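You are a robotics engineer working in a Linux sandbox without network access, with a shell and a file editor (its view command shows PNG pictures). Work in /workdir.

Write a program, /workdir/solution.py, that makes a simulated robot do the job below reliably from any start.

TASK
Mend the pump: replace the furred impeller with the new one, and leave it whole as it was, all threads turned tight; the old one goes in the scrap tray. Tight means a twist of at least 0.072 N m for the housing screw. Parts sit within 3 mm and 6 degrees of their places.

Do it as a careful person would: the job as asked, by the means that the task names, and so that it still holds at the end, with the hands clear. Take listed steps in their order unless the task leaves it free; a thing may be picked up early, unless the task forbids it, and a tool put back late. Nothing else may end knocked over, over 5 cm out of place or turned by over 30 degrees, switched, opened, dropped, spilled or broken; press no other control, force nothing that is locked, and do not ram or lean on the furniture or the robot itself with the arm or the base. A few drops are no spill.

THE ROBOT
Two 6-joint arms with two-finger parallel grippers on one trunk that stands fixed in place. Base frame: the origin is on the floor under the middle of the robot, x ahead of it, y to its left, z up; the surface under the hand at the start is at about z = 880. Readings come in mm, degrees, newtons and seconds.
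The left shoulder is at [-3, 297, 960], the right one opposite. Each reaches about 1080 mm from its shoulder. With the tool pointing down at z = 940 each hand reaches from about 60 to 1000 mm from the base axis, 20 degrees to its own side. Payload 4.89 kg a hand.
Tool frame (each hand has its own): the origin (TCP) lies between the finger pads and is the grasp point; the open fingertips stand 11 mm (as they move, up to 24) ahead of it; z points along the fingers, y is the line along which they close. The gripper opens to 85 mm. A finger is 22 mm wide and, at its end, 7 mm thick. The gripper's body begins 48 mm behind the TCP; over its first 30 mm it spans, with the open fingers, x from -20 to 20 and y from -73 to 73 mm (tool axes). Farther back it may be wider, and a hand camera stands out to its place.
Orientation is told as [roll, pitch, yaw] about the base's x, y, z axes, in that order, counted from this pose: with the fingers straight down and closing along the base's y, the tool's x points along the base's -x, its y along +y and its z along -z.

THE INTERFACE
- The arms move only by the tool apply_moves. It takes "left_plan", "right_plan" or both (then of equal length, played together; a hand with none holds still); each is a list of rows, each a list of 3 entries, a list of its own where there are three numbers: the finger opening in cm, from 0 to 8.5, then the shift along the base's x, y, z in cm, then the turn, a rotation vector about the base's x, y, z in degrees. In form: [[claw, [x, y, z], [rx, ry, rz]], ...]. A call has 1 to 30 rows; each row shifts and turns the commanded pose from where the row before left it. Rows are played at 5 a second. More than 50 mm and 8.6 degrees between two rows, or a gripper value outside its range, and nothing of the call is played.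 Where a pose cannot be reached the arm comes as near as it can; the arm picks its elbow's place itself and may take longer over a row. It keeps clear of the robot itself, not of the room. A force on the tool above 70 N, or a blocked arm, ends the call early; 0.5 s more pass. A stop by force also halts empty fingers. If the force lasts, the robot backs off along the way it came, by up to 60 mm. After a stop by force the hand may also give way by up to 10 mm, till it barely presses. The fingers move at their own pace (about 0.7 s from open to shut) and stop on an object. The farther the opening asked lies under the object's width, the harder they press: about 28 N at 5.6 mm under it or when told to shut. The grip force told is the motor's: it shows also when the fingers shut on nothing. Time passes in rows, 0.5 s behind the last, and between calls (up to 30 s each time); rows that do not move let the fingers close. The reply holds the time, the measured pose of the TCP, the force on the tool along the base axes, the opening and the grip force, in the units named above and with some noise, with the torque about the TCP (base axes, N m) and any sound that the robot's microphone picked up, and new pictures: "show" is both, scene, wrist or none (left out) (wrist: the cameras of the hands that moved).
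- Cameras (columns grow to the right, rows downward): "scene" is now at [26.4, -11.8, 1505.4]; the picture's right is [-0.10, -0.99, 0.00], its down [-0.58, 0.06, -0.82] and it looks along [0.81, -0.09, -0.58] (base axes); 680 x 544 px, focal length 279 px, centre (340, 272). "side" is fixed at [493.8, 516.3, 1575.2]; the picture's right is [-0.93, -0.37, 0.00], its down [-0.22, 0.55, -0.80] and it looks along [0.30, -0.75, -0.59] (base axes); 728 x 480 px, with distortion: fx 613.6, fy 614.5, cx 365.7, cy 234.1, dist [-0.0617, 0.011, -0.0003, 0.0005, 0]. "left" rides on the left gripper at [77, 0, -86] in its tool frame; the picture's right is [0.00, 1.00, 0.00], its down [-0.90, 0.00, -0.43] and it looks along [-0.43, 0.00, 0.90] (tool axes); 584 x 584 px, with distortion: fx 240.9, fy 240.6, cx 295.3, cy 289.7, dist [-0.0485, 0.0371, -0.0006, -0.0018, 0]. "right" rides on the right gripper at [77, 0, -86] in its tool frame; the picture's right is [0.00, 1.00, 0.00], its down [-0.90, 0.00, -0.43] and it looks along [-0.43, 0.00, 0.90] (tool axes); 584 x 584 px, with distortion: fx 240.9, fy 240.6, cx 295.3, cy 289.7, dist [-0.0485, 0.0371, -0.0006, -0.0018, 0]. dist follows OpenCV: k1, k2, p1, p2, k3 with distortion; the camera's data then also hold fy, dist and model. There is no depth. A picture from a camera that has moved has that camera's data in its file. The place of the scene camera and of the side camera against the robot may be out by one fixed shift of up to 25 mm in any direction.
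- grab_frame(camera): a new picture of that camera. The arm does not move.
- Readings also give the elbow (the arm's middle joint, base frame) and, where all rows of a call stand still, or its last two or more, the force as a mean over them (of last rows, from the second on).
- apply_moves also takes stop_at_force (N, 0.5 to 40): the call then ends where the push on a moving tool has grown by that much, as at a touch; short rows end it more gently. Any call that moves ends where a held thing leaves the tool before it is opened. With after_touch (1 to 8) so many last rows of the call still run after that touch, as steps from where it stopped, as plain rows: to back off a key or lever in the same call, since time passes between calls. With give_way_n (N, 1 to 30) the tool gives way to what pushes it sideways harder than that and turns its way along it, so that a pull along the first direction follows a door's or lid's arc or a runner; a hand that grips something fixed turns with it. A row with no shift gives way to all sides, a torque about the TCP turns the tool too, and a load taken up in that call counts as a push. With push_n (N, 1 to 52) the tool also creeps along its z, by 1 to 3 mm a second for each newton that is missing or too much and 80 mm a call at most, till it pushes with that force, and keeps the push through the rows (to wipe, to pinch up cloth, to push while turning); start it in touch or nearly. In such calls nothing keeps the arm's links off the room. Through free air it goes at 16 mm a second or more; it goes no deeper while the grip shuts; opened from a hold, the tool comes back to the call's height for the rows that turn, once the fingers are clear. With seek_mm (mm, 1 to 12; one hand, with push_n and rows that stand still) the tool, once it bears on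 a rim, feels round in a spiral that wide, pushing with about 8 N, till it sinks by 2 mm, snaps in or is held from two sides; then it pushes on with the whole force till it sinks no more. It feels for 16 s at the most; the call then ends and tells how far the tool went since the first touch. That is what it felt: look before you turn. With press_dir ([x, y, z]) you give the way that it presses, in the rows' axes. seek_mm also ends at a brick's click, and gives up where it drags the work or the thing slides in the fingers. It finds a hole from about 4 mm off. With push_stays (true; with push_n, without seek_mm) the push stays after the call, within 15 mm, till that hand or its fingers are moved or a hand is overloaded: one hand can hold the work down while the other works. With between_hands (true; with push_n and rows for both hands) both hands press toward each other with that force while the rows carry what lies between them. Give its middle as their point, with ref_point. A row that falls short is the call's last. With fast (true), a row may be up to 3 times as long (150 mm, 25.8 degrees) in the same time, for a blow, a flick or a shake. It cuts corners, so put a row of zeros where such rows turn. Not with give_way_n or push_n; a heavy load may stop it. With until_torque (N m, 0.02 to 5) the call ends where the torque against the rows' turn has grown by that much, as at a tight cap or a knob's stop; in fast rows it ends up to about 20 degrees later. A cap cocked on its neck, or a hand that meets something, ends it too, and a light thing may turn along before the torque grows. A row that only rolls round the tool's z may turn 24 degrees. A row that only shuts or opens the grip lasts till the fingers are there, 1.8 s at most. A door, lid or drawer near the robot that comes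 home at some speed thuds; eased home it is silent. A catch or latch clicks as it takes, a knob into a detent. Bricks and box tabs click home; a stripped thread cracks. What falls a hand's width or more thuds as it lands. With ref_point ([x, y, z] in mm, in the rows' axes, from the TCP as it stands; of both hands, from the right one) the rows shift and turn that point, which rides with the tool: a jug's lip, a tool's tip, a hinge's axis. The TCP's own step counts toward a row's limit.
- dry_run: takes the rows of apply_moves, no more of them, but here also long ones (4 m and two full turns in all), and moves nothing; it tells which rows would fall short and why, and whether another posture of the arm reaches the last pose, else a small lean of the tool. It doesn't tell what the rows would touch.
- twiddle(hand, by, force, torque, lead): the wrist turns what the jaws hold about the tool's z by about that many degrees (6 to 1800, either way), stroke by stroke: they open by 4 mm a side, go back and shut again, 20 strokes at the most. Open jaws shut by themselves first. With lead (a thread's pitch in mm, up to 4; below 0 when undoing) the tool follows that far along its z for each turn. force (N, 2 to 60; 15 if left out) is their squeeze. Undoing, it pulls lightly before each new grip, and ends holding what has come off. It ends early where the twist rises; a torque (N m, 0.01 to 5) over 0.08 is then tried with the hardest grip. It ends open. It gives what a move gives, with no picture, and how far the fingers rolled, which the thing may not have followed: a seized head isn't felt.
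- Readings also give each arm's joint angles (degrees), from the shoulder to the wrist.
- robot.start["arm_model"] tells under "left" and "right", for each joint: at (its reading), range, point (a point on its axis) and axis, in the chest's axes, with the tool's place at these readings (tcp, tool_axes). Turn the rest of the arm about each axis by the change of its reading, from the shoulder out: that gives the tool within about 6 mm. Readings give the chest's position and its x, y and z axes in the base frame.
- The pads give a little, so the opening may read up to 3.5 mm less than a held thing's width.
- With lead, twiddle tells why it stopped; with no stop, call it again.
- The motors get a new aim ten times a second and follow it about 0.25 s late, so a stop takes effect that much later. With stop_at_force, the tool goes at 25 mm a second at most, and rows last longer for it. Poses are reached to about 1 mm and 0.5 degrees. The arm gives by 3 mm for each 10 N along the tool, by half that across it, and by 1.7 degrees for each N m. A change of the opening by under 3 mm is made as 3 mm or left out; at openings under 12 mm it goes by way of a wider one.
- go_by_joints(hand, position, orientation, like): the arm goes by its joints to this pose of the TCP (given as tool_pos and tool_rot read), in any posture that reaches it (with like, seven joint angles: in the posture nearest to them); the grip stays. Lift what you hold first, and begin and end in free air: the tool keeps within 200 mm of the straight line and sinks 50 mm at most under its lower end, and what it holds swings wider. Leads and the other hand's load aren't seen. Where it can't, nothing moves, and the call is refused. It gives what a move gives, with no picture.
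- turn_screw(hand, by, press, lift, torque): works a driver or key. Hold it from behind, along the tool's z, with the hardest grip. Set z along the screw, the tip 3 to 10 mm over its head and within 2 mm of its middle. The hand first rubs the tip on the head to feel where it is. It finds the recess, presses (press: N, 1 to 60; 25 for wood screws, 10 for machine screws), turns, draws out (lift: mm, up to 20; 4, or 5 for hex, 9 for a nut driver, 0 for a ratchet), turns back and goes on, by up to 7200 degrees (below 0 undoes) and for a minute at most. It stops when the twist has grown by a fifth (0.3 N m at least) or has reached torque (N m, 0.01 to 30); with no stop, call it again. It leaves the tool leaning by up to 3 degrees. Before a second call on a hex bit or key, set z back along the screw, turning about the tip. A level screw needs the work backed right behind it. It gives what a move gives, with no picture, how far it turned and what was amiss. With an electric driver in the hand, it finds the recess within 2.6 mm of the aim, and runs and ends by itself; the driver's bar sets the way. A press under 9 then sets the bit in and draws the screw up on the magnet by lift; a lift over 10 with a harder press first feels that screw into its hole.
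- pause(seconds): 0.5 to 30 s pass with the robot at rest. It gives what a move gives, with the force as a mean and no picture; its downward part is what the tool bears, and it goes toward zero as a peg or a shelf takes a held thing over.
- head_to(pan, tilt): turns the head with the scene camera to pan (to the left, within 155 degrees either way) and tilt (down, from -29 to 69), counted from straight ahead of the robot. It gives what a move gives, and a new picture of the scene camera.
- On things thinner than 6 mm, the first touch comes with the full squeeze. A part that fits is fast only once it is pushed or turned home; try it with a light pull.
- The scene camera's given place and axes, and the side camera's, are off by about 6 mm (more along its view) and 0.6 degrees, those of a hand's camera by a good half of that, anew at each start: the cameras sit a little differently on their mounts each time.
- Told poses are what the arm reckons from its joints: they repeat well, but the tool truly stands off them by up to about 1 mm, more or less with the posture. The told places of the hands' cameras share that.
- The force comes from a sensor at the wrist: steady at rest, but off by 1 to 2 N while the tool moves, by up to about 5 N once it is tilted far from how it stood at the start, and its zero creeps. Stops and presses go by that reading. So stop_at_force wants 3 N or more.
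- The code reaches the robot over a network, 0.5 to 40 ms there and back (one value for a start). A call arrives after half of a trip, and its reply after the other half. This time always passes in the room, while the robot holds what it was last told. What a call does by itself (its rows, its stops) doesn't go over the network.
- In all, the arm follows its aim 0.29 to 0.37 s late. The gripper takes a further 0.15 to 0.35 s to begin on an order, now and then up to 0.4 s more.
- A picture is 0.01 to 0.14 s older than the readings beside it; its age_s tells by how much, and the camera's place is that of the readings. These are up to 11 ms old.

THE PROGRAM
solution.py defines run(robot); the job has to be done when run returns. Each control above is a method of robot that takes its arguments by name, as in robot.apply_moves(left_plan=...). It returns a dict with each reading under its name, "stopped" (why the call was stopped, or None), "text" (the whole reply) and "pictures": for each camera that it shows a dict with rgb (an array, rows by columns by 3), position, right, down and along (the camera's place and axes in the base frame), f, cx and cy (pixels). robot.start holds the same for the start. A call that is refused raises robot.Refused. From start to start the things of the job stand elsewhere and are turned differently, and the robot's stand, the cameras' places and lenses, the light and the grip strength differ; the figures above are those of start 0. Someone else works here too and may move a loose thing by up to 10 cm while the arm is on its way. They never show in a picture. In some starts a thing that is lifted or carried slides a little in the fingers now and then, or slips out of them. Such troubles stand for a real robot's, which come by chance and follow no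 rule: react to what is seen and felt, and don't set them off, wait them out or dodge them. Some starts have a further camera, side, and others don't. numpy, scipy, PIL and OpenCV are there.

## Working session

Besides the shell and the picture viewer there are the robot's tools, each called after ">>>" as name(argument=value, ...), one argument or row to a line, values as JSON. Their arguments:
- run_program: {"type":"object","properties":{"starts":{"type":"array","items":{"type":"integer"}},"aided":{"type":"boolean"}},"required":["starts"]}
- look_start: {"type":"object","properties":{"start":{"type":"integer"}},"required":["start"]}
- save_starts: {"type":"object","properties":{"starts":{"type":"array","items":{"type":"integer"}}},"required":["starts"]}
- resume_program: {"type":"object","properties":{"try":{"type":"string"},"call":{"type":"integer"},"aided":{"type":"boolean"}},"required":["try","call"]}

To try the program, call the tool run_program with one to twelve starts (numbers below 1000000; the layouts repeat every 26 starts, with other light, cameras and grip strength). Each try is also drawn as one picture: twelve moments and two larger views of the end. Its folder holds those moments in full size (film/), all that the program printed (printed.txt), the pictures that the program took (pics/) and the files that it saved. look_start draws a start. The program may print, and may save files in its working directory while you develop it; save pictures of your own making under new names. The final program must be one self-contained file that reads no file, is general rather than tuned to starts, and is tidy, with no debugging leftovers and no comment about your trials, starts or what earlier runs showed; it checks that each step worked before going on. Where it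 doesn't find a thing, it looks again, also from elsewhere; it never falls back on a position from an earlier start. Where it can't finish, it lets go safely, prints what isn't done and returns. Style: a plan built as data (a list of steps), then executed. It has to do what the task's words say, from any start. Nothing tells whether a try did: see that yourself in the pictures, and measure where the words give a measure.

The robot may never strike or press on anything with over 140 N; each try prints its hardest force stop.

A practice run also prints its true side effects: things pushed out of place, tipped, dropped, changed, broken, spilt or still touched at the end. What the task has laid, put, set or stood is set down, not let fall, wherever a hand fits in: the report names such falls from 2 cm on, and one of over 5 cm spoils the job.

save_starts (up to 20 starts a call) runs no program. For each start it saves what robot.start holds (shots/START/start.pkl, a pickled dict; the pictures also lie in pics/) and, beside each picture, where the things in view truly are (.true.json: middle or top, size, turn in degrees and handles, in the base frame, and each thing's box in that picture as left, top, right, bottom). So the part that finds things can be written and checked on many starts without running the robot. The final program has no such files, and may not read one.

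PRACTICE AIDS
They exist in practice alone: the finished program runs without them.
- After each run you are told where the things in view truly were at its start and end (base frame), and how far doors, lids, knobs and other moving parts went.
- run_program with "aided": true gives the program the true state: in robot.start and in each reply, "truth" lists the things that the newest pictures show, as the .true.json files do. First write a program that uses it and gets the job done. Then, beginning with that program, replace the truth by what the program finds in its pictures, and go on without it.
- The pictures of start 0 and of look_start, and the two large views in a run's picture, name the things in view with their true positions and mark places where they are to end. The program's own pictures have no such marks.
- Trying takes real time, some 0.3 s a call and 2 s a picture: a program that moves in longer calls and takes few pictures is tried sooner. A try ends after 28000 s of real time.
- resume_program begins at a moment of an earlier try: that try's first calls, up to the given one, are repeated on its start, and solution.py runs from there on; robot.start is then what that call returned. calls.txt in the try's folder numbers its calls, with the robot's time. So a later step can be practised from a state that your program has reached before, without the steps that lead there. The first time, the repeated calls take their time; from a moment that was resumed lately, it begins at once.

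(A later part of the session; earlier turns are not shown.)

```bash
cd /workdir/dev && python3 t19.py "vec(5,0.5,5,0.3,3,0)" 2 21 16 4 | grep -v "^    | end" | cut -c1-250
```

```text
== 2
held p 13 [  0.84  -0.27 -39.4 ] [  0.53  -0.88 165.1 ] own [  0.6   0.3 -39.4] [  1.   -0.7 165.1] diff [ 0.4  0.2 -0. ] 0.63
    (0.9 -0.6 5.1) (0.7 -0.6 4.4) (0.1 -0.6 4.3) (-0.4 -0.7 3.8) (-0.7 -0.8 3.4) (-1.3 -0.8 3.1) (-1.2 -0.9 2.8) (-1.1 -1.1 2.4) (-1.2 -1.1 2.0) (-1.5 -1.1 1.1) (-1.2 -1.0 0.5) (1.1 -0.9 -1.8) (1.6 -0.9 -3.5) (1.4 -0.8 -3.7) | end [  2.4  -1.1 157.8]
held p 29 [  1.35  -0.41 -49.31] [  0.63  -0.73 155.19] own [  1.1  -0.1 -49.3] [  0.2  -1.2 155.2] diff [-0.4 -0.5 -0. ] 0.64
held p 31 [  1.58  -0.67 -49.36] [  0.6   -0.67 155.14] own [  1.   -0.2 -49.4] [ -0.1  -1.1 155.1] diff [-0.7 -0.4 -0. ] 0.54
held p 35 [  0.07  -0.23 -40.02] [ -0.23  -1.25 164.48] own [ -0.2   0.2 -40. ] [ -0.1  -1.4 164.5] diff [ 0.1 -0.1 -0. ] 0.7
    (0.4 -1.5 5.5) (0.5 -1.2 4.5) (-0.8 -1.0 3.5) (-1.1 -1.0 3.4) (-1.4 -1.0 3.0) (-1.5 -1.1 2.5) (-1.7 -1.1 2.4) | end [ -1.5  -1.2 162.6]
held p 44 [  0.65  -0.1  -40.34] [ -1.74  -1.2  164.14] own [  0.6   0.4 -40.3] [ -1.5  -0.6 164.1] diff [0.2 0.6 0. ] 0.61
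    (-1.8 -0.6 4.2) (-2.4 -0.5 3.4) (-2.5 -0.6 2.7) (-2.4 -0.6 2.3) (-2.6 -0.7 1.7) (-3.1 -0.7 1.2) (-2.7 -0.7 -0.5) (-3.4 -0.7 -1.0) (-3.8 -0.8 -1.6) (-2.6 -0.7 -3.8) (-3.0 -0.7 -4.4) (-3.0 -0.7 -5.8) | end [ -2.2  -0.7 155.3]
held p 58 [  1.34  -0.2  -48.78] [ -2.83  -0.37 155.68] own [  1.2   0.1 -48.8] [ -3.   -0.7 155.7] diff [-0.2 -0.3 -0. ] 0.69
held p 60 [  1.52  -0.21 -48.82] [ -2.88  -0.43 155.63] own [  1.3   0.1 -48.8] [ -2.5  -0.3 155.6] diff [0.3 0.1 0. ] 0.7
held p 64 [  0.49   0.2  -39.38] [ -0.15  -1.94 165.1 ] own [  0.3   0.3 -39.4] [  0.2  -2.  165.1] diff [ 0.3 -0.1  0. ] 0.65
    (0.2 -2.1 5.5) (-0.5 -1.8 4.7) (-1.0 -1.6 3.1) (0.5 -1.5 2.4) (-2.7 -1.3 2.3) (1.1 -1.0 0.3) (1.2 -0.9 -0.4) (0.4 -0.8 -1.4) (-0.4 -0.9 -1.5) (1.6 -1.1 -2.3) (1.4 -1.1 -2.7) (1.1 -1.1 -2.9) | end [  2.1  -1.4 158.4]
held p 78 [  1.04  -0.45 -49.46] [ -0.25  -0.15 155.03] own [  1.1  -0.  -49.5] [ -0.5  -0.4 155. ] diff [-0.3 -0.3  0. ] 0.65
held p 80 [  1.47  -0.88 -49.29] [ -0.16  -0.01 155.21] own [  1.   -0.1 -49.3] [ -0.    0.2 155.2] diff [ 0.1  0.2 -0. ] 0.58
held p 84 [  0.83  -0.17 -40.23] [ -1.47  -0.95 164.26] own [  0.6   0.3 -40.2] [ -1.2  -0.6 164.3] diff [ 0.3  0.4 -0. ] 0.6
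    (-1.7 -0.5 4.0) (-2.0 -0.5 3.2) (-1.9 -0.6 1.8) (-2.6 -0.5 0.9) (-2.8 -0.5 0.2) (-2.9 -0.5 -0.1) | end [ -2.3  -0.5 160.6]
held p 92 [  0.44  -0.08 -40.19] [ -1.62  -0.96 164.3 ] own [  0.5   0.6 -40.2] [ -1.4  -0.6 164.3] diff [ 0.2  0.3 -0. ] 0.64
held p 134 [ -0.13  -0.65 -39.7 ] [ -1.29  -0.76 164.79] own [ -1.1  -0.2 -39.7] [ -1.   -0.2 164.8] diff [0.3 0.6 0. ] 0.64
    (-0.7 -0.1 4.7) (-0.7 -0.1 4.6) (-0.3 -0.2 6.0) (0.3 -0.2 6.0) (0.7 -0.1 6.8) (0.8 0.0 7.3) (1.1 0.0 7.6) (1.1 0.1 7.6) (-2.5 0.1 4.2) | end [  3.3   0.1 162.1]
held p 145 [  0.15  -0.84 -49.28] [ -0.12   0.06 155.22] own [ -0.4  -0.2 -49.3] [ -0.   -0.1 155.2] diff [ 0.1 -0.2 -0. ] 0.66
held p 147 [ -0.21  -0.57 -49.36] [ -0.1   -0.23 155.14] own [ -0.2  -0.1 -49.4] [ -0.2  -0.2 155.1] diff [-0.1  0.  -0. ] 0.65
held p 151 [ -0.72  -0.29 -39.18] [ -0.55  -0.7  165.32] own [ -0.6   0.2 -39.2] [ -0.7  -0.5 165.3] diff [-0.1  0.2 -0. ] 0.68
    (0.8 -0.4 5.4) (5.5 -0.5 5.5) (6.4 -0.5 6.6) (7.1 -0.4 7.1) | end [  7.   -0.3 167. ]
held p 157 [ -1.32  -0.81 -43.38] [  4.13  -0.08 161.04] own [ -1.7  -0.2 -43.4] [  4.1   0.  161. ] diff [-0.   0.1 -0. ] 0.62
held p 159 [ -1.38  -0.7  -43.26] [  3.98  -0.06 161.17] own [ -1.8  -0.2 -43.3] [  3.9  -0.2 161.2] diff [-0.  -0.1 -0. ] 0.68
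held p 163 [ -0.27   0.03 -40.38] [  0.29  -1.71 164.11] own [ -0.5   0.6 -40.4] [  0.8  -1.5 164.1] diff [ 0.5  0.2 -0. ] 0.63
    (1.1 -1.6 4.5) (1.5 -1.6 4.7) (1.2 -1.8 6.0) (1.8 -1.8 6.6) (2.0 -1.8 7.5) (1.6 -1.6 8.4) (2.2 -1.5 9.3) (2.8 -1.4 10.2) (2.7 -1.3 11.1) (3.3 -1.3 12.0) (2.7 -1.1 8.4) (3.7 -1.1 7.9) | end [  3.9  -1.1 167.2]
held p 177 [ -0.44  -0.11 -45.02] [ -0.1   -0.45 159.48] own [ -0.6   0.4 -45. ] [  0.6  -0.3 159.5] diff [ 0.7  0.2 -0. ] 0.59
== 21
held p 13 [ -0.94  -0.61 -40.42] [  0.39  -0.12 164.08] own [ -1.   -0.5 -40.4] [  1.2  -0.3 164.1] diff [ 0.8 -0.2 -0. ] 0.51
    (1.3 -0.2 5.5) (1.3 0.1 4.7) (1.3 -0.1 5.6) (1.8 -0.2 6.6) (7.4 -0.2 6.5) (7.1 -0.2 6.9) (6.7 0.0 6.1) (6.6 0.2 5.5) (16.1 -0.0 3.5) | end [ 16.4  -0.5 163.8]
held p 24 [  0.69  -0.68 -45.24] [ 13.14  -0.34 158.88] own [  0.4  -0.4 -45.2] [ 13.9  -0.5 158.8] diff [ 0.7 -0.2 -0.1] 0.54
held p 26 [  0.39  -0.65 -45.39] [ 13.07  -0.33 158.71] own [  0.6  -0.5 -45.4] [ 13.4  -0.6 158.7] diff [ 0.3 -0.2 -0. ] 0.5
held p 30 [  0.16   0.05 -41.03] [  1.1   -1.01 163.47] own [  0.1   0.4 -41. ] [  1.6  -1.3 163.5] diff [ 0.5 -0.3 -0. ] 0.6
    (9.3 -1.4 2.1) | end [ 10.2  -1.4 162.5]
held p 33 [  1.08  -0.65 -43.78] [  8.81  -0.21 160.58] own [  1.4  -0.3 -43.8] [  8.6  -0.6 160.6] diff [-0.2 -0.4  0. ] 0.58
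held p 35 [  0.92  -0.66 -43.56] [  8.91  -0.31 160.78] own [  1.2  -0.2 -43.6] [  8.6  -0.7 160.8] diff [-0.3 -0.4  0. ] 0.54
held p 39 [  1.8   -0.87 -40.21] [ -0.82   0.29 164.27] own [  2.2  -0.2 -40.2] [ -1.2   0.9 164.3] diff [-0.3  0.6 -0. ] 0.54
    (-0.6 0.8 3.8) (-0.6 0.8 2.8) (-3.4 0.6 2.4) | end [  3.2   0.6 161.3]
held p 44 [  3.22  -0.45 -42.25] [  3.71  -0.35 162.25] own [  3.4   0.1 -42.2] [  3.5  -0.5 162.3] diff [-0.2 -0.1  0. ] 0.57
held p 46 [  3.01  -0.2  -42.77] [  3.39  -0.56 161.73] own [  3.6   0.3 -42.8] [  4.1  -0.3 161.7] diff [ 0.7  0.2 -0. ] 0.58
held p 50 [ -0.87  -0.57 -40.45] [  0.81  -0.18 164.04] own [ -0.4  -0.1 -40.5] [  1.1   0.3 164. ] diff [0.3 0.5 0. ] 0.5
    (1.2 0.5 4.7) (0.9 0.7 4.2) (-0.1 0.3 4.0) (-3.4 0.1 3.9) | end [  0.8  -0.  163.3]
held p 56 [  0.92  -0.46 -42.25] [ -0.06  -0.28 162.24] own [  1.    0.1 -42.3] [  0.6  -0.1 162.2] diff [0.6 0.1 0. ] 0.51
    (0.3 -0.2 2.5) (0.4 -0.1 1.4) (0.0 -0.2 1.1) (-0.2 -0.1 0.5) (-0.5 -0.2 0.7) (-0.4 -0.2 1.0) | end [ -0.1  -0.3 160.8]
held p 64 [  0.9   -0.57 -42.26] [ -0.26  -0.32 162.23] own [  1.2   0.1 -42.3] [  0.   -0.1 162.2] diff [0.3 0.2 0. ] 0.49
    (3.7 -0.3 1.8) (3.6 -0.2 1.7) (3.2 -0.1 1.6) (3.0 -0.1 1.1) (2.1 -0.1 0.7) (1.6 -0.2 0.2) (1.2 -0.3 -0.6) (-0.4 -0.3 -0.6) (-1.2 -0.3 -0.9) (-1.3 -0.3 -1.3) (-1.4 -0.3 -1.9) (2.4 -0.3 -3.7) (2.2 -0.4 -4.7) | end [  2.1  -0.5 155.7]
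held p 79 [  1.84  -0.54 -48.65] [  1.64  -0.49 155.85] own [  2.3  -0.  -48.6] [  1.9  -0.5 155.8] diff [ 0.2 -0.  -0. ] 0.53
held p 81 [  1.81   0.36 -48.6 ] [  1.4   -1.76 155.88] own [  1.7   0.6 -48.6] [  2.4  -2.1 155.9] diff [ 1.  -0.3 -0. ] 0.57
held p 85 [ -0.72  -0.56 -40.17] [  1.17  -0.39 164.33] own [ -0.4  -0.2 -40.2] [  0.8  -0.7 164.3] diff [-0.3 -0.3 -0. ] 0.58
held p 138 [ -1.88   0.38 -40.1 ] [ -0.05  -1.32 164.38] own [ -1.8   1.  -40.1] [ -0.2  -0.5 164.4] diff [-0.1  0.8  0. ] 0.61
    (0.8 -0.9 5.2) (1.4 -0.5 4.8) (1.2 -0.3 4.1) (1.0 -0.3 3.9) (0.6 -0.3 3.8) (1.2 -0.2 3.4) (-0.3 -0.5 5.5) (-0.3 -0.4 5.7) (-0.5 -0.3 5.6) (0.0 -0.2 5.6) (0.1 -0.2 6.0) (0.1 -0.2 6.4) (0.3 -0.1 6.6) (0.9 -0.2 6.6) (7.3 -0.1 3.7) (9.7 -0.2 3.8) | e
held p 150 [ -3.74   0.59 -42.42] [  8.85  -0.31 161.69] own [ -3.7   0.9 -42.4] [  8.8  -0.1 161.7] diff [-0.1  0.2  0. ] 0.62
held p 152 [ -3.74   0.69 -42.7 ] [  8.54  -0.37 161.43] own [ -3.3   0.9 -42.7] [  9.1  -0.2 161.4] diff [ 0.5  0.1 -0. ] 0.63
held p 156 [  0.46   0.88 -39.65] [  0.01  -1.73 164.84] own [  0.5   1.5 -39.7] [  0.4  -0.9 164.8] diff [ 0.4  0.8 -0. ] 0.59
    (-0.3 -1.0 4.5) (-0.5 -0.8 4.8) (0.4 -0.7 5.1) (0.2 -0.6 5.5) | end [  0.8  -0.7 165.3]
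held p 162 [  0.55   1.03 -39.94] [  0.21  -1.68 164.54] own [  0.5   1.6 -39.9] [  0.6  -0.8 164.5] diff [0.4 0.8 0. ] 0.61
    (1.0 -0.8 2.9) (0.6 -0.7 2.6) (0.7 -0.7 2.6) (0.8 -0.7 2.7) (0.9 -0.7 2.9) (1.0 -0.7 3.0) (1.1 -0.7 2.7) (1.1 -0.7 2.7) (1.3 -0.6 3.1) (1.7 -0.7 3.0) (1.4 -0.7 3.2) | end [  1.5  -0.7 163.3]
held p 175 [  0.53   2.27 -43.91] [  0.32  -1.91 160.55] own [  0.5   2.3 -43.9] [  0.7  -1.7 160.5] diff [ 0.4  0.2 -0. ] 0.63
== 16
held p 11 [  3.62   0.45 -39.38] [ -3.74  -1.22 164.98] own [  1.2   0.6 -39.5] [ -1.1  -0.8 165. ] diff [2.7 0.4 0. ] 0.62
held p 13 [  0.55   0.37 -38.44] [  0.6   -0.78 166.06] own [  0.2   0.7 -38.4] [ -1.3  -0.4 166.1] diff [-1.9  0.4 -0. ] 0.62
held p 17 [ -0.61   0.3  -40.09] [  0.31  -0.49 164.4 ] own [ -1.    0.5 -40.1] [ -1.5  -0.1 164.4] diff [-1.8  0.4  0. ] 0.69
    (-0.8 0.0 4.0) (-0.9 -0.1 4.6) (-0.9 -0.1 4.6) (-0.3 -0.4 5.0) (-0.3 -0.6 5.1) (0.4 -0.9 5.8) (0.8 -0.7 7.2) (0.7 -0.7 7.3) (1.2 -0.7 8.0) (2.8 -0.7 4.2) (2.7 -0.8 3.7) | end [  2.9  -0.7 162.9]
held p 30 [ -0.56   0.1  -47.42] [  2.09  -0.4  157.06] own [ -0.6   0.6 -47.4] [  0.9   0.5 157.1] diff [-1.2  0.9  0. ] 0.59
held p 32 [ -0.5    0.27 -47.23] [  1.9   -0.29 157.26] own [ -0.7   0.5 -47.2] [  0.5   0.2 157.3] diff [-1.4  0.5  0. ] 0.55
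held p 36 [  0.82   0.66 -39.45] [ -0.46  -1.67 165.03] own [  0.3   1.  -39.4] [ -1.9  -1.7 165. ] diff [-1.4 -0.  -0. ] 0.62
    (-0.9 -1.6 5.0) (-1.3 -1.9 5.4) (-1.3 -2.0 5.8) (-0.8 -2.0 5.0) (-1.3 -2.1 4.8) (-1.3 -2.2 4.6) | end [ -1.7  -2.  163.8]
held p 44 [  0.5    1.05 -39.77] [ -0.39  -2.51 164.69] own [  0.5   1.3 -39.8] [ -1.5  -2.  164.7] diff [-1.1  0.5  0. ] 0.65
    (-1.0 -2.1 4.2) (-1.2 -2.2 3.7) (-0.6 -2.3 3.9) (-2.3 -2.2 2.2) (2.9 -2.0 1.0) (2.5 -2.1 0.9) (1.9 -2.1 -1.5) (1.5 -2.1 -2.3) (1.8 -2.3 -2.3) (7.0 -2.4 -4.2) (-3.5 -2.3 -4.1) | end [ -4.3  -2.3 155.3]
held p 57 [  2.65   0.34 -48.26] [ -3.28  -0.81 156.15] own [  2.3   0.9 -48.3] [ -4.4  -0.  156.1] diff [-1.1  0.8 -0. ] 0.53
held p 59 [  3.02   0.59 -48.31] [ -3.44  -0.95 156.08] own [  2.2   1.1 -48.3] [ -4.4  -0.4 156.1] diff [-1.   0.6 -0. ] 0.55
held p 63 [ -4.76   0.13 -39.69] [  5.12  -1.24 164.57] own [ -0.8   0.9 -39.9] [ -1.8  -0.7 164.6] diff [-6.9  0.5  0.1] 0.64
held p 65 [ -0.5    0.12 -39.54] [ -0.7   -0.16 164.96] own [ -0.8   0.3 -39.5] [ -2.3  -0.1 165. ] diff [-1.6  0.1 -0. ] 0.67
held p 69 [  0.31  -1.2  -49.89] [  1.72  -1.48 154.6 ] own [  5.3  -1.2 -49.9] [  2.5  -1.  154.6] diff [0.8 0.5 0. ] 0.43
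held p 71 [ -0.22   0.61 -40.18] [  1.86  -1.54 164.3 ] own [ -0.4   0.8 -40.2] [  0.1  -1.2 164.3] diff [-1.8  0.3  0. ] 0.55
held p 75 [  0.18   0.15 -40.43] [ -1.86  -0.69 164.06] own [ -0.9   0.6 -40.4] [ -1.7   0.1 164.1] diff [0.2 0.8 0. ] 0.68
    (-1.6 0.2 4.3) (-1.6 -0.1 4.1) (-1.6 -0.5 4.4) (-1.2 -0.5 4.8) (-0.8 -0.7 4.2) (-1.3 -0.9 3.6) | end [ -1.2  -0.6 162.9]
held p 83 [ -0.63   0.25 -41.51] [ -0.01  -0.47 162.99] own [ -1.1   0.7 -41.5] [ -1.4   0.  163. ] diff [-1.4  0.5 -0. ] 0.66
held p 125 [  0.46  -0.25 -48.36] [ -0.93  -2.39 156.12] own [  7.8   0.1 -48.3] [ -3.3  -1.6 155.9] diff [-2.4  0.8 -0.2] 0.61
held p 127 [  0.17  -1.58 -49.95] [ -1.05  -1.63 154.55] own [  6.   -1.4 -49.9] [  0.3  -0.7 154.5] diff [ 1.3  0.9 -0.1] 0.39
held p 131 [  0.66  -0.9  -47.7 ] [ -0.35  -0.72 156.79] own [  6.9  -0.3 -47.6] [ -2.8   0.3 156.7] diff [-2.4  1.  -0.1] 0.65
held p 133 [  0.81  -1.78 -48.86] [ -0.23  -0.7  155.64] own [  5.   -1.4 -48.8] [  0.7   0.1 155.6] diff [ 0.9  0.8 -0. ] 0.39
held p 137 [ -0.32   0.39 -38.87] [ -0.34   0.48 165.63] own [ -0.5   0.4 -38.9] [ -1.9   0.6 165.6] diff [-1.6  0.1 -0. ] 0.63
    (-1.8 0.2 5.7) (-2.0 0.0 5.7) (-1.4 -0.2 5.4) (-2.3 -0.4 5.1) (-2.0 -0.5 4.8) (-1.6 -0.7 4.5) (-2.2 -0.8 4.4) (-3.0 -1.2 5.1) (-2.8 -1.3 4.2) (-1.8 -1.4 2.2) (-2.8 -1.4 1.9) | end [ -2.4  -1.3 161.1]
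held p 150 [ -0.06  -1.08 -49.57] [ -0.19  -0.83 154.93] own [  5.1  -0.8 -49.5] [ -2.9  -0.2 154.8] diff [-2.7  0.6 -0.1] 0.54
held p 152 [ -0.28  -1.8  -50.75] [ -0.31  -0.69 153.74] own [  2.1  -1.3 -50.7] [  3.4  -0.  153.7] diff [3.7 0.7 0. ] 0.29
held p 158 [ -0.26   0.23 -38.74] [ -0.66  -0.11 165.76] own [ -0.3   0.5 -38.7] [ -1.4   0.  165.8] diff [-0.8  0.1 -0. ] 0.66
== 4
held p 13 [  0.01  -0.55 -43.47] [ -1.2   -0.04 161.03] own [  0.3  -0.1 -43.5] [ -0.8   0.1 161. ] diff [ 0.4  0.2 -0. ] 0.73
    (-0.8 0.1 3.1) (-0.3 -0.0 4.2) (-0.4 0.1 4.0) (-0.5 0.2 4.1) (-0.1 0.1 4.8) (0.1 -0.0 4.8) (0.4 -0.1 4.8) (9.9 -0.2 1.7) (7.1 0.1 2.5) (6.2 -0.1 3.6) | end [  6.1  -0.1 163.1]
held p 25 [ -0.29  -0.75 -47.76] [  2.78   0.27 156.71] own [  0.5  -0.6 -47.8] [  2.5   0.1 156.7] diff [-0.2 -0.2  0. ] 0.6
held p 27 [ -0.16  -0.7  -47.57] [  2.72   0.4  156.91] own [  0.5  -0.4 -47.6] [  2.2  -0.1 156.9] diff [-0.5 -0.5  0. ] 0.58
held p 31 [  0.39  -0.27 -39.26] [  0.52  -0.84 165.24] own [  0.6   0.  -39.3] [  1.1  -0.7 165.2] diff [ 0.6  0.1 -0. ] 0.7
    (0.8 -0.7 7.0) (1.3 -0.5 5.3) (1.5 -0.5 5.9) (1.5 -0.5 6.1) (1.6 -0.5 6.3) (1.5 -0.4 5.9) | end [  1.6  -0.6 166.1]
held p 39 [  0.45  -0.54 -43.55] [ -0.25   0.   160.95] own [  0.8  -0.  -43.6] [  0.5  -0.1 160.9] diff [ 0.7 -0.1 -0. ] 0.65
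    (0.2 -0.1 2.8) (-0.1 -0.0 2.3) (-0.3 -0.1 1.4) (-1.4 -0.0 1.1) | end [  3.2  -0.3 160.2]
held p 45 [  0.41  -0.77 -47.8 ] [  1.51   0.15 156.69] own [  0.6  -0.6 -47.8] [  1.5  -0.1 156.7] diff [-0.  -0.2  0. ] 0.6
held p 47 [ -0.03  -0.76 -48.25] [  1.6    0.14 156.24] own [  1.   -0.7 -48.2] [  1.4   0.  156.2] diff [-0.2 -0.1  0. ] 0.54
held p 51 [  0.25  -0.23 -40.03] [ -0.75  -0.74 164.47] own [  1.1   0.1 -40. ] [ -0.7  -0.7 164.5] diff [ 0.1  0.  -0. ] 0.68
    (-1.0 -0.6 5.6) (-1.6 -0.5 5.1) (-1.3 -0.4 4.0) (-0.1 -0.3 2.3) (-0.6 -0.2 1.2) (-3.6 -0.1 0.5) | end [  0.2  -0.4 160.1]
held p 59 [  0.54  -0.79 -49.24] [ -1.56   0.16 155.25] own [  0.8  -0.7 -49.2] [ -1.5   0.1 155.2] diff [ 0.1 -0.1 -0. ] 0.61
held p 61 [  0.58  -0.71 -48.97] [ -1.34   0.13 155.52] own [  0.5  -0.5 -49. ] [ -1.1  -0.  155.5] diff [ 0.2 -0.1  0. ] 0.64
held p 65 [  0.36  -0.26 -39.65] [ -0.54  -1.32 164.85] own [  1.2   0.2 -39.6] [ -0.6  -1.3 164.8] diff [-0.1 -0.  -0. ] 0.77
    (-0.5 -1.3 6.1) (1.4 -1.1 3.8) (1.1 -1.0 3.3) (1.2 -1.0 2.6) (0.7 -1.0 1.8) (0.6 -1.1 1.1) (0.3 -1.1 0.7) (-0.0 -1.0 0.4) | end [  1.4  -1.4 161.8]
held p 75 [  0.2   -0.49 -42.88] [  0.34  -0.23 161.62] own [  1.   -0.1 -42.9] [ -0.3  -0.6 161.6] diff [-0.7 -0.4 -0. ] 0.68
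held p 123 [ -0.59  -0.5  -39.64] [  0.4    0.04 164.86] own [  0.   -0.1 -39.6] [  0.7   0.1 164.9] diff [ 0.3  0.  -0. ] 0.73
    (0.8 -0.0 6.7) (0.7 -0.2 7.8) (0.7 -0.3 8.6) (1.2 -0.3 9.4) (1.0 -0.4 10.1) (1.5 -0.4 10.5) (1.6 -0.3 10.7) (1.5 -0.3 11.0) (1.5 -0.5 10.4) (5.0 -0.5 8.4) (4.6 -0.5 8.2) | end [  5.1  -0.5 167.8]
held p 136 [ -0.74  -0.71 -42.12] [  2.74   0.   162.35] own [ -0.1  -0.1 -42.1] [  2.1  -0.5 162.4] diff [-0.6 -0.5  0. ] 0.65
    (2.7 -0.5 3.8) (3.8 -0.4 5.4) (4.3 -0.2 6.6) (4.8 -0.2 7.8) (5.0 -0.2 8.2) (6.6 -0.3 6.1) (6.7 -0.3 5.9) (7.5 -0.3 3.8) (7.7 -0.3 3.8) (7.6 -0.3 3.8) (7.6 -0.4 3.8) | end [  7.3  -0.3 163.1]
held p 149 [ -1.42  -0.78 -47.71] [  3.87   0.44 156.72] own [ -0.8  -0.6 -47.7] [  4.1   0.1 156.7] diff [ 0.2 -0.3  0. ] 0.65
```

```bash
cd /workdir && wc -l src/*.py && cat src/10_geom.py src/20_vision.py
```

```text
   99 src/10_geom.py
  255 src/20_vision.py
  212 src/30_shapes.py
  267 src/40_motion.py
  189 src/50_bench.py
  328 src/60_screws.py
  209 src/70_job.py
   39 src/80_run.py
 1598 total
import math
from contextlib import contextmanager
from itertools import product

import cv2
import numpy as np
from scipy.spatial.transform import Rotation

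# ---------------------------------------------------------------------------
# Geometry (mm and degrees throughout)
# ---------------------------------------------------------------------------

X, Y, Z = np.eye(3)
DOWN = np.diag([-1.0, 1.0, -1.0])  # the tool's axes at orientation [0, 0, 0]


class Trouble(Exception):
    """A step did not work out."""


def vec(*values):
    return np.array(values, float)


def unit(v):
    return v / np.linalg.norm(v, axis=-1, keepdims=True)


def norm(v):
    return float(np.linalg.norm(v))


def turn(rotvec):
    return cv2.Rodrigues(np.radians(np.asarray(rotvec, float)))[0]


def rotvec(matrix):
    return Rotation.from_matrix(matrix).as_rotvec(degrees=True)


def swing(a, b):
    """The shortest turn that takes direction a to direction b."""
    axis = np.cross(unit(a), unit(b))
    if norm(axis) < 1e-9:
        return np.eye(3)
    return turn(unit(axis) * angle_between(a, b))


def angle_between(a, b):
    return math.degrees(math.atan2(norm(np.cross(a, b)), a @ b))


def heading(v):
    return math.degrees(math.atan2(v[1], v[0]))


def wrap(angle, period=360.0):
    return (angle + period / 2) % period - period / 2


class Pose:
    """A rigid transform: pose @ pose composes, pose(points) maps points."""

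    def __init__(self, p=(0, 0, 0), R=None):
        self.p = np.array(p, float)
        self.R = np.eye(3) if R is None else R

    def __matmul__(self, other):
        return Pose(self(other.p), self.R @ other.R)

    def __call__(self, points):
        return np.asarray(points, float) @ self.R.T + self.p

    def inverse(self):
        return Pose(-self.R.T @ self.p, self.R.T)

    def shifted(self, by):
        return Pose(self.p + by, self.R)

    def turned(self, matrix, about):
        return Pose(about + matrix @ (self.p - about), matrix @ self.R)

    def nudged(self, six):
        """Shifted and turned in its own axes."""
        return self @ Pose(six[:3], turn(six[3:]))

    @property
    def yaw(self):
        return heading(self.R[:, 0])

    @property
    def tilt(self):
        return angle_between(self.R[:, 2], Z)


def upright(p, yaw=0.0):
    return Pose(p, turn(Z * yaw))


# ---------------------------------------------------------------------------
# Pictures, and fitting the edges of known shapes to them
# ---------------------------------------------------------------------------


CAMERA = Pose((77.0, 0.0, -85.5), np.array([[0, -0.9026, -0.4305], [1, 0, 0], [0, -0.4305, 0.9026]]))


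class View:
    """One picture with its lens and the pose of its camera."""

    def __init__(self, picture, tcp=None, mount=np.zeros(6), grippers=()):
        self.rgb = picture["rgb"]
        self.grippers = grippers  # the pose and the opening of each
        self.smooth = cv2.GaussianBlur(self.rgb.astype(np.float32), (0, 0), 0.6)
        axes = np.array([picture["right"], picture["down"], picture["along"]], float).T
        self.told = Pose(picture["position"], Rotation.from_matrix(axes).as_matrix())
        if tcp is not None:  # a hand's camera: tie it to the reading that the hand moves by
            self.told.p = tcp - self.told.R @ (CAMERA.R.T @ -CAMERA.p)
        self.pose = self.told.nudged(mount)
        self.focal = vec(picture["f"], picture.get("fy", picture["f"]))
        self.centre = vec(picture["cx"], picture["cy"]) - PIXEL_OFFSET
        self.dist = np.array(picture.get("dist", np.zeros(5)), float)

    def lens(self, q):
        """Pixels of points in the camera's frame; far outside for those out of sight."""
        xy = np.clip(q[..., :2] / np.maximum(q[..., 2:], 1.0), -1.6, 1.6)
        x, y = xy[..., 0], xy[..., 1]
        k1, k2, p1, p2, k3 = self.dist
        r = x * x + y * y
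        bent = np.stack([x * k + 2 * p1 * x * y + p2 * (r + 2 * x * x),
                         y * k + p1 * (r + 2 * y * y) + 2 * p2 * x * y], -1)
        return np.where(q[..., 2:] > 1.0, bent * self.focal + self.centre, -1000.0)

    def pixels(self, points):
        return self.lens(self.pose.inverse()(points))

    def ray(self, pixel):
        matrix = np.array([[self.focal[0], 0, self.centre[0]], [0, self.focal[1], self.centre[1]], [0, 0, 1]])
        x, y = cv2.undistortPointsIter(np.array(pixel, float).reshape(1, 1, 2), matrix, self.dist,
                                       None, None, (3, 30, 1e-9)).ravel()
        return unit(self.pose.R @ vec(x, y, 1))

    def inside(self, pixels, margin=2.0):
        limit = vec(*self.rgb.shape[1::-1]) - 1 - margin
        return np.all((pixels > margin) & (pixels < limit), axis=-1)

    def colours(self, pixels):
        """Colours at a two-dimensional array of pixels."""
        if not pixels.size:
            return np.zeros(pixels.shape[:2] + (3,))
        return cv2.remap(self.smooth, pixels.astype(np.float32), None, cv2.INTER_CUBIC,
                         borderMode=cv2.BORDER_REPLICATE)

    def colours_of(self, points):
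        return np.maximum(self.colours(self.pixels(points[None]))[0], 1)

    def flat(self, xs, ys, z):  #D
        pixels = self.pixels(np.stack(np.broadcast_arrays(xs[:, None], ys[None, :], z), -1))  #D
        return self.colours(pixels), self.inside(pixels)  #D

    def past_grippers(self, shape, pose):
        """The shape of a thing at that pose, without the edges that a gripper hides."""
        def visible(eye):
            samples = whole = shape(eye)
            for tool, opening in self.grippers:
                in_tool = tool.inverse() @ pose
                samples = unhidden(samples, eye, lambda points: in_gripper(in_tool(points), opening))
            return samples if len(samples) > len(whole) / 4 else whole
        return visible


# An edge sample is a row of 12: point, tangent, outward direction, and the mix
# of colours in which the inner side is the brighter one (zeros: unknown).
ANY = vec(0, 0, 0)
LIGHT = vec(0.2, 0.3, 0.5)
WARM = vec(0.5, 0.2, -1.2)
RED = vec(0.8, -0.9, 0.0)
BLUE = vec(-0.8, 0.0, 1.0)


def edge(points, tangents, outward, mix):
    return np.hstack(np.broadcast_arrays(points, tangents, outward, mix))


def line(a, b, outward, mix=ANY, gap=3.0):
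    a, b = np.array(a, float), np.array(b, float)
    count = max(2, int(norm(b - a) / gap))
    share = (np.arange(count)[:, None] + 0.5) / count
    return edge(a + share * (b - a), unit(b - a), np.array(outward, float), mix)


def circle(centre, radius, mix=ANY, count=48, axes=(X, Y)):
    angles = np.linspace(0, 2 * np.pi, count, endpoint=False)[:, None]
    out = np.cos(angles) * axes[0] + np.sin(angles) * axes[1]
    along = np.cos(angles) * axes[1] - np.sin(angles) * axes[0]
    return edge(np.array(centre, float) + radius * out, along, out, mix)


def rectangle(half_x, half_y, z, mix=ANY, gap=3.0, corner=2.0):
    a, b = half_x - corner, half_y - corner
    return np.vstack([line((s * half_x, -b, z), (s * half_x, b, z), s * X, mix, gap) for s in (-1, 1)]
                     + [line((-a, s * half_y, z), (a, s * half_y, z), s * Y, mix, gap) for s in (-1, 1)])


def spokes(count, inner, outer, half_width, z, mix):
    """Both long edges of spokes round the z axis, of which one lies along y."""
    rows = []
    for angle in np.arange(count) * 360 / count:
        across, along, _ = turn(Z * angle).T
        rows += [line(z * Z + inner * along + s * half_width * across, z * Z + outer * along + s * half_width * across,
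                      s * across, mix) for s in (-1, 1)]
    return np.vstack(rows)


def flanks(eye, profile, mix=ANY, gap=3.0):
    """Both outlines of a body round the z axis; profile lists (z, radius)."""
    toward = unit(eye * vec(1, 1, 0))
    across = np.cross(Z, toward)
    rows = []
    for (z0, r0), (z1, r1) in zip(profile, profile[1:]):
        slope = (r1 - r0) / (z1 - z0)
        facing = (r0 + slope * (eye[2] - z0)) / norm(eye[:2])
        if abs(facing) < 0.95:
            for side in (-1, 1):
                out = facing * toward + side * math.sqrt(1 - facing ** 2) * across
                rows.append(line(out * r0 + z0 * Z, out * r1 + z1 * Z, out, mix, gap))
    return np.vstack(rows) if rows else np.zeros((0, 12))


def faces_eye(samples, eye):
    return np.sum((eye - samples[:, :3]) * samples[:, 6:9], axis=1) > 0


def within(profile, points):
    """Which points lie inside a body round the z axis."""
    heights, radii = np.array(profile, float).T
    return np.hypot(points[..., 0], points[..., 1]) < np.interp(points[..., 2], heights, radii - 0.5, 0, 0)


def in_gripper(points, opening, margin=3.0):
    """Which points in a tool's frame lie in its gripper, or within the margin of it."""
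    x, y, z = np.abs(points[..., 0]) - margin, np.abs(points[..., 1]), points[..., 2] - margin
    fingers = (y > opening / 2 - 1) & (y - margin < opening / 2 + 9 + 0.7 * np.maximum(-points[..., 2], 0)) & (z < 23)
    return np.where(z > -49, fingers & (x < np.where(z > -19, 11, 19)), (x < 37) & (y - margin < 57) & (z > -250))


def unhidden(samples, eye, solid):
    """The samples that the eye sees; solid(points) tells which points lie inside something."""
    way = eye - samples[:, :3]
    length = np.linalg.norm(way, axis=1, keepdims=True)
    steps = np.hstack([np.minimum(np.geomspace(2, 60, 24), length - 30), np.maximum(length - np.arange(30, 160, 4), 2)])
    return samples[~solid(samples[:, None, :3] + steps[..., None] * unit(way)[:, None]).any(axis=1)]


def in_picture(view, seen, samples):
    """Pixels and outward normals of edge samples; seen maps them to the camera's frame."""
    pixels = view.lens(seen(samples[:, :3]))
    along = view.lens(seen(samples[:, :3] + 0.5 * samples[:, 3:6])) - pixels
    out = view.lens(seen(samples[:, :3] + 0.5 * samples[:, 6:9])) - pixels
    normals = along[:, ::-1] * vec(1, -1) / np.maximum(np.linalg.norm(along, axis=1, keepdims=True), 1e-9)
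    return pixels, normals * np.sign(np.sum(normals * out, axis=1, keepdims=True))


def contrast(step, mix):
    """How well colour steps (inner minus outer; samples, places, 3) suit their edges."""
    return np.where(mix.any(axis=1)[:, None], np.einsum("nkc,nc->nk", step, mix),
                    np.sqrt(np.mean(step ** 2, axis=-1)))


def find_edges(view, seen, samples, reach, floor=5.0):
    """For each sample the best edge within reach pixels: (its pixel, normal, found or not)."""
    pixels, normals = in_picture(view, seen, samples)
    offsets = np.arange(-reach - 1, reach + 1.01, 0.5)
    strip = pixels[:, None] + offsets[None, :, None] * normals[:, None]
    sideways = (normals[:, ::-1] * vec(0.8, -0.8))[:, None]
    profile = (view.colours(strip - sideways) + view.colours(strip) + view.colours(strip + sideways)) / 3
    score = contrast(profile[:, :-2] - profile[:, 2:], samples[:, 9:])
    before, here, after = score[:, :-2], score[:, 1:-1], score[:, 2:]
    offsets = offsets[2:-2]
    peaks = np.where((here >= before) & (here > after) & (here > floor),
                     np.sqrt(np.abs(here)) * np.exp(-0.5 * (offsets / reach) ** 2), 0)
    best = (np.arange(len(samples)), peaks.argmax(axis=1))
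    bend = np.minimum(before[best] - 2 * here[best] + after[best], -1e-6)
    shift = offsets[best[1]] + np.clip(0.25 * (before[best] - after[best]) / bend, -0.5, 0.5)
    found = (peaks[best] > 0) & view.inside(pixels, reach + 2)
    return pixels + shift[:, None] * normals, normals, found


def fit(terms, spread, reaches=(5, 4, 3, 2, 1.5)):
    """Fit unknowns that start at zero and are expected within their spread.

    A term is (view, shape, seen): shape(eye) gives the edge samples of a thing in its own
    frame, and seen(unknowns) its pose in the camera's frame. Gives the unknowns and, for
    each term, the share of its samples that lie on an edge."""
    spread = np.array(spread, float)
    free = np.flatnonzero(spread > 0)
    x = np.zeros(len(spread))
    for reach in reaches:
        matches = []
        for view, shape, seen in terms:
            samples = shape(seen(x).inverse().p)
            goal, normals, found = find_edges(view, seen(x), samples, reach)
            matches.append((view, seen, samples[found, :3], goal[found], normals[found], len(samples)))

        def misses(x):
            return [np.sum((view.lens(seen(x)(points)) - goal) * normals, axis=1)
                    for view, seen, points, goal, normals, _ in matches]

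        for _ in range(4):
            miss = np.concatenate(misses(x))
            slopes = np.array([(np.concatenate(misses(x + 0.01 * step)) - miss) / 0.01
                               for step in np.eye(len(x))[free]])
            weights = 1 / (1 + (miss / (0.25 * reach)) ** 2) ** 2
            x[free] -= np.linalg.solve((slopes * weights) @ slopes.T + np.diag(spread[free] ** -2),
                                       (slopes * weights) @ miss + x[free] / spread[free] ** 2)
    return x, [np.sum(np.abs(miss) < 0.8) / max(1, match[-1]) for miss, match in zip(misses(x), matches)]


SEEN = 0.5  # the share of a thing's edges that must be found
LEVEL = vec(10, 10, 0, 0, 0, 10)  # spread of a thing that stands at a known height


def fit_pose(views, shape, guess, spread=LEVEL, reaches=(5, 4, 3, 2, 1.5)):
    """The pose of one thing near a guess, and the share of its edges found in the worst view."""
    terms = [(view, view.past_grippers(shape, guess),
              lambda x, start=view.pose.inverse() @ guess: start.nudged(x)) for view in views]
    x, shares = fit(terms, spread, reaches)
    return guess.nudged(x), float(min(shares))


def scan(view, shape, guess, turns, span, gap):
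    """The poses that suit the picture best: the guess, turned in each way and shifted on a level grid."""
    line_up = np.arange(-(span // gap), span // gap + 1) * gap
    shifts = np.stack(np.broadcast_arrays(line_up[:, None], line_up[None, :], 0.0), -1).reshape(-1, 3)
    poses = [Pose(guess.p, matrix @ guess.R) for matrix in turns]
    scores = []
    for pose in poses:
        samples = shape(pose.inverse()(view.pose.p))
        samples = samples[np.linspace(0, len(samples) - 1, min(len(samples), 90)).astype(int)]
        inner, outer = (view.pixels(pose(samples[:, None, :3] + s * 0.6 * gap * samples[:, None, 6:9]) + shifts)
                        for s in (-1, 1))
        step = (view.colours(inner) - view.colours(outer)) * view.inside(inner)[..., None]
        scores.append(np.tanh(contrast(step, samples[:, 9:]) / 15).sum(axis=0) / max(1, len(samples)))
    best, which = np.max(scores, axis=0), np.argmax(scores, axis=0)
    square = best.reshape(len(line_up), -1)
    peaks = np.flatnonzero(square == cv2.dilate(square, np.ones((5, 5))))
    return [poses[which[i]].shifted(shifts[i]) for i in peaks[np.argsort(-best[peaks])]]


def yaws(step, limit):
    return [turn(Z * angle) for angle in np.arange(-limit, limit, step)]
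```

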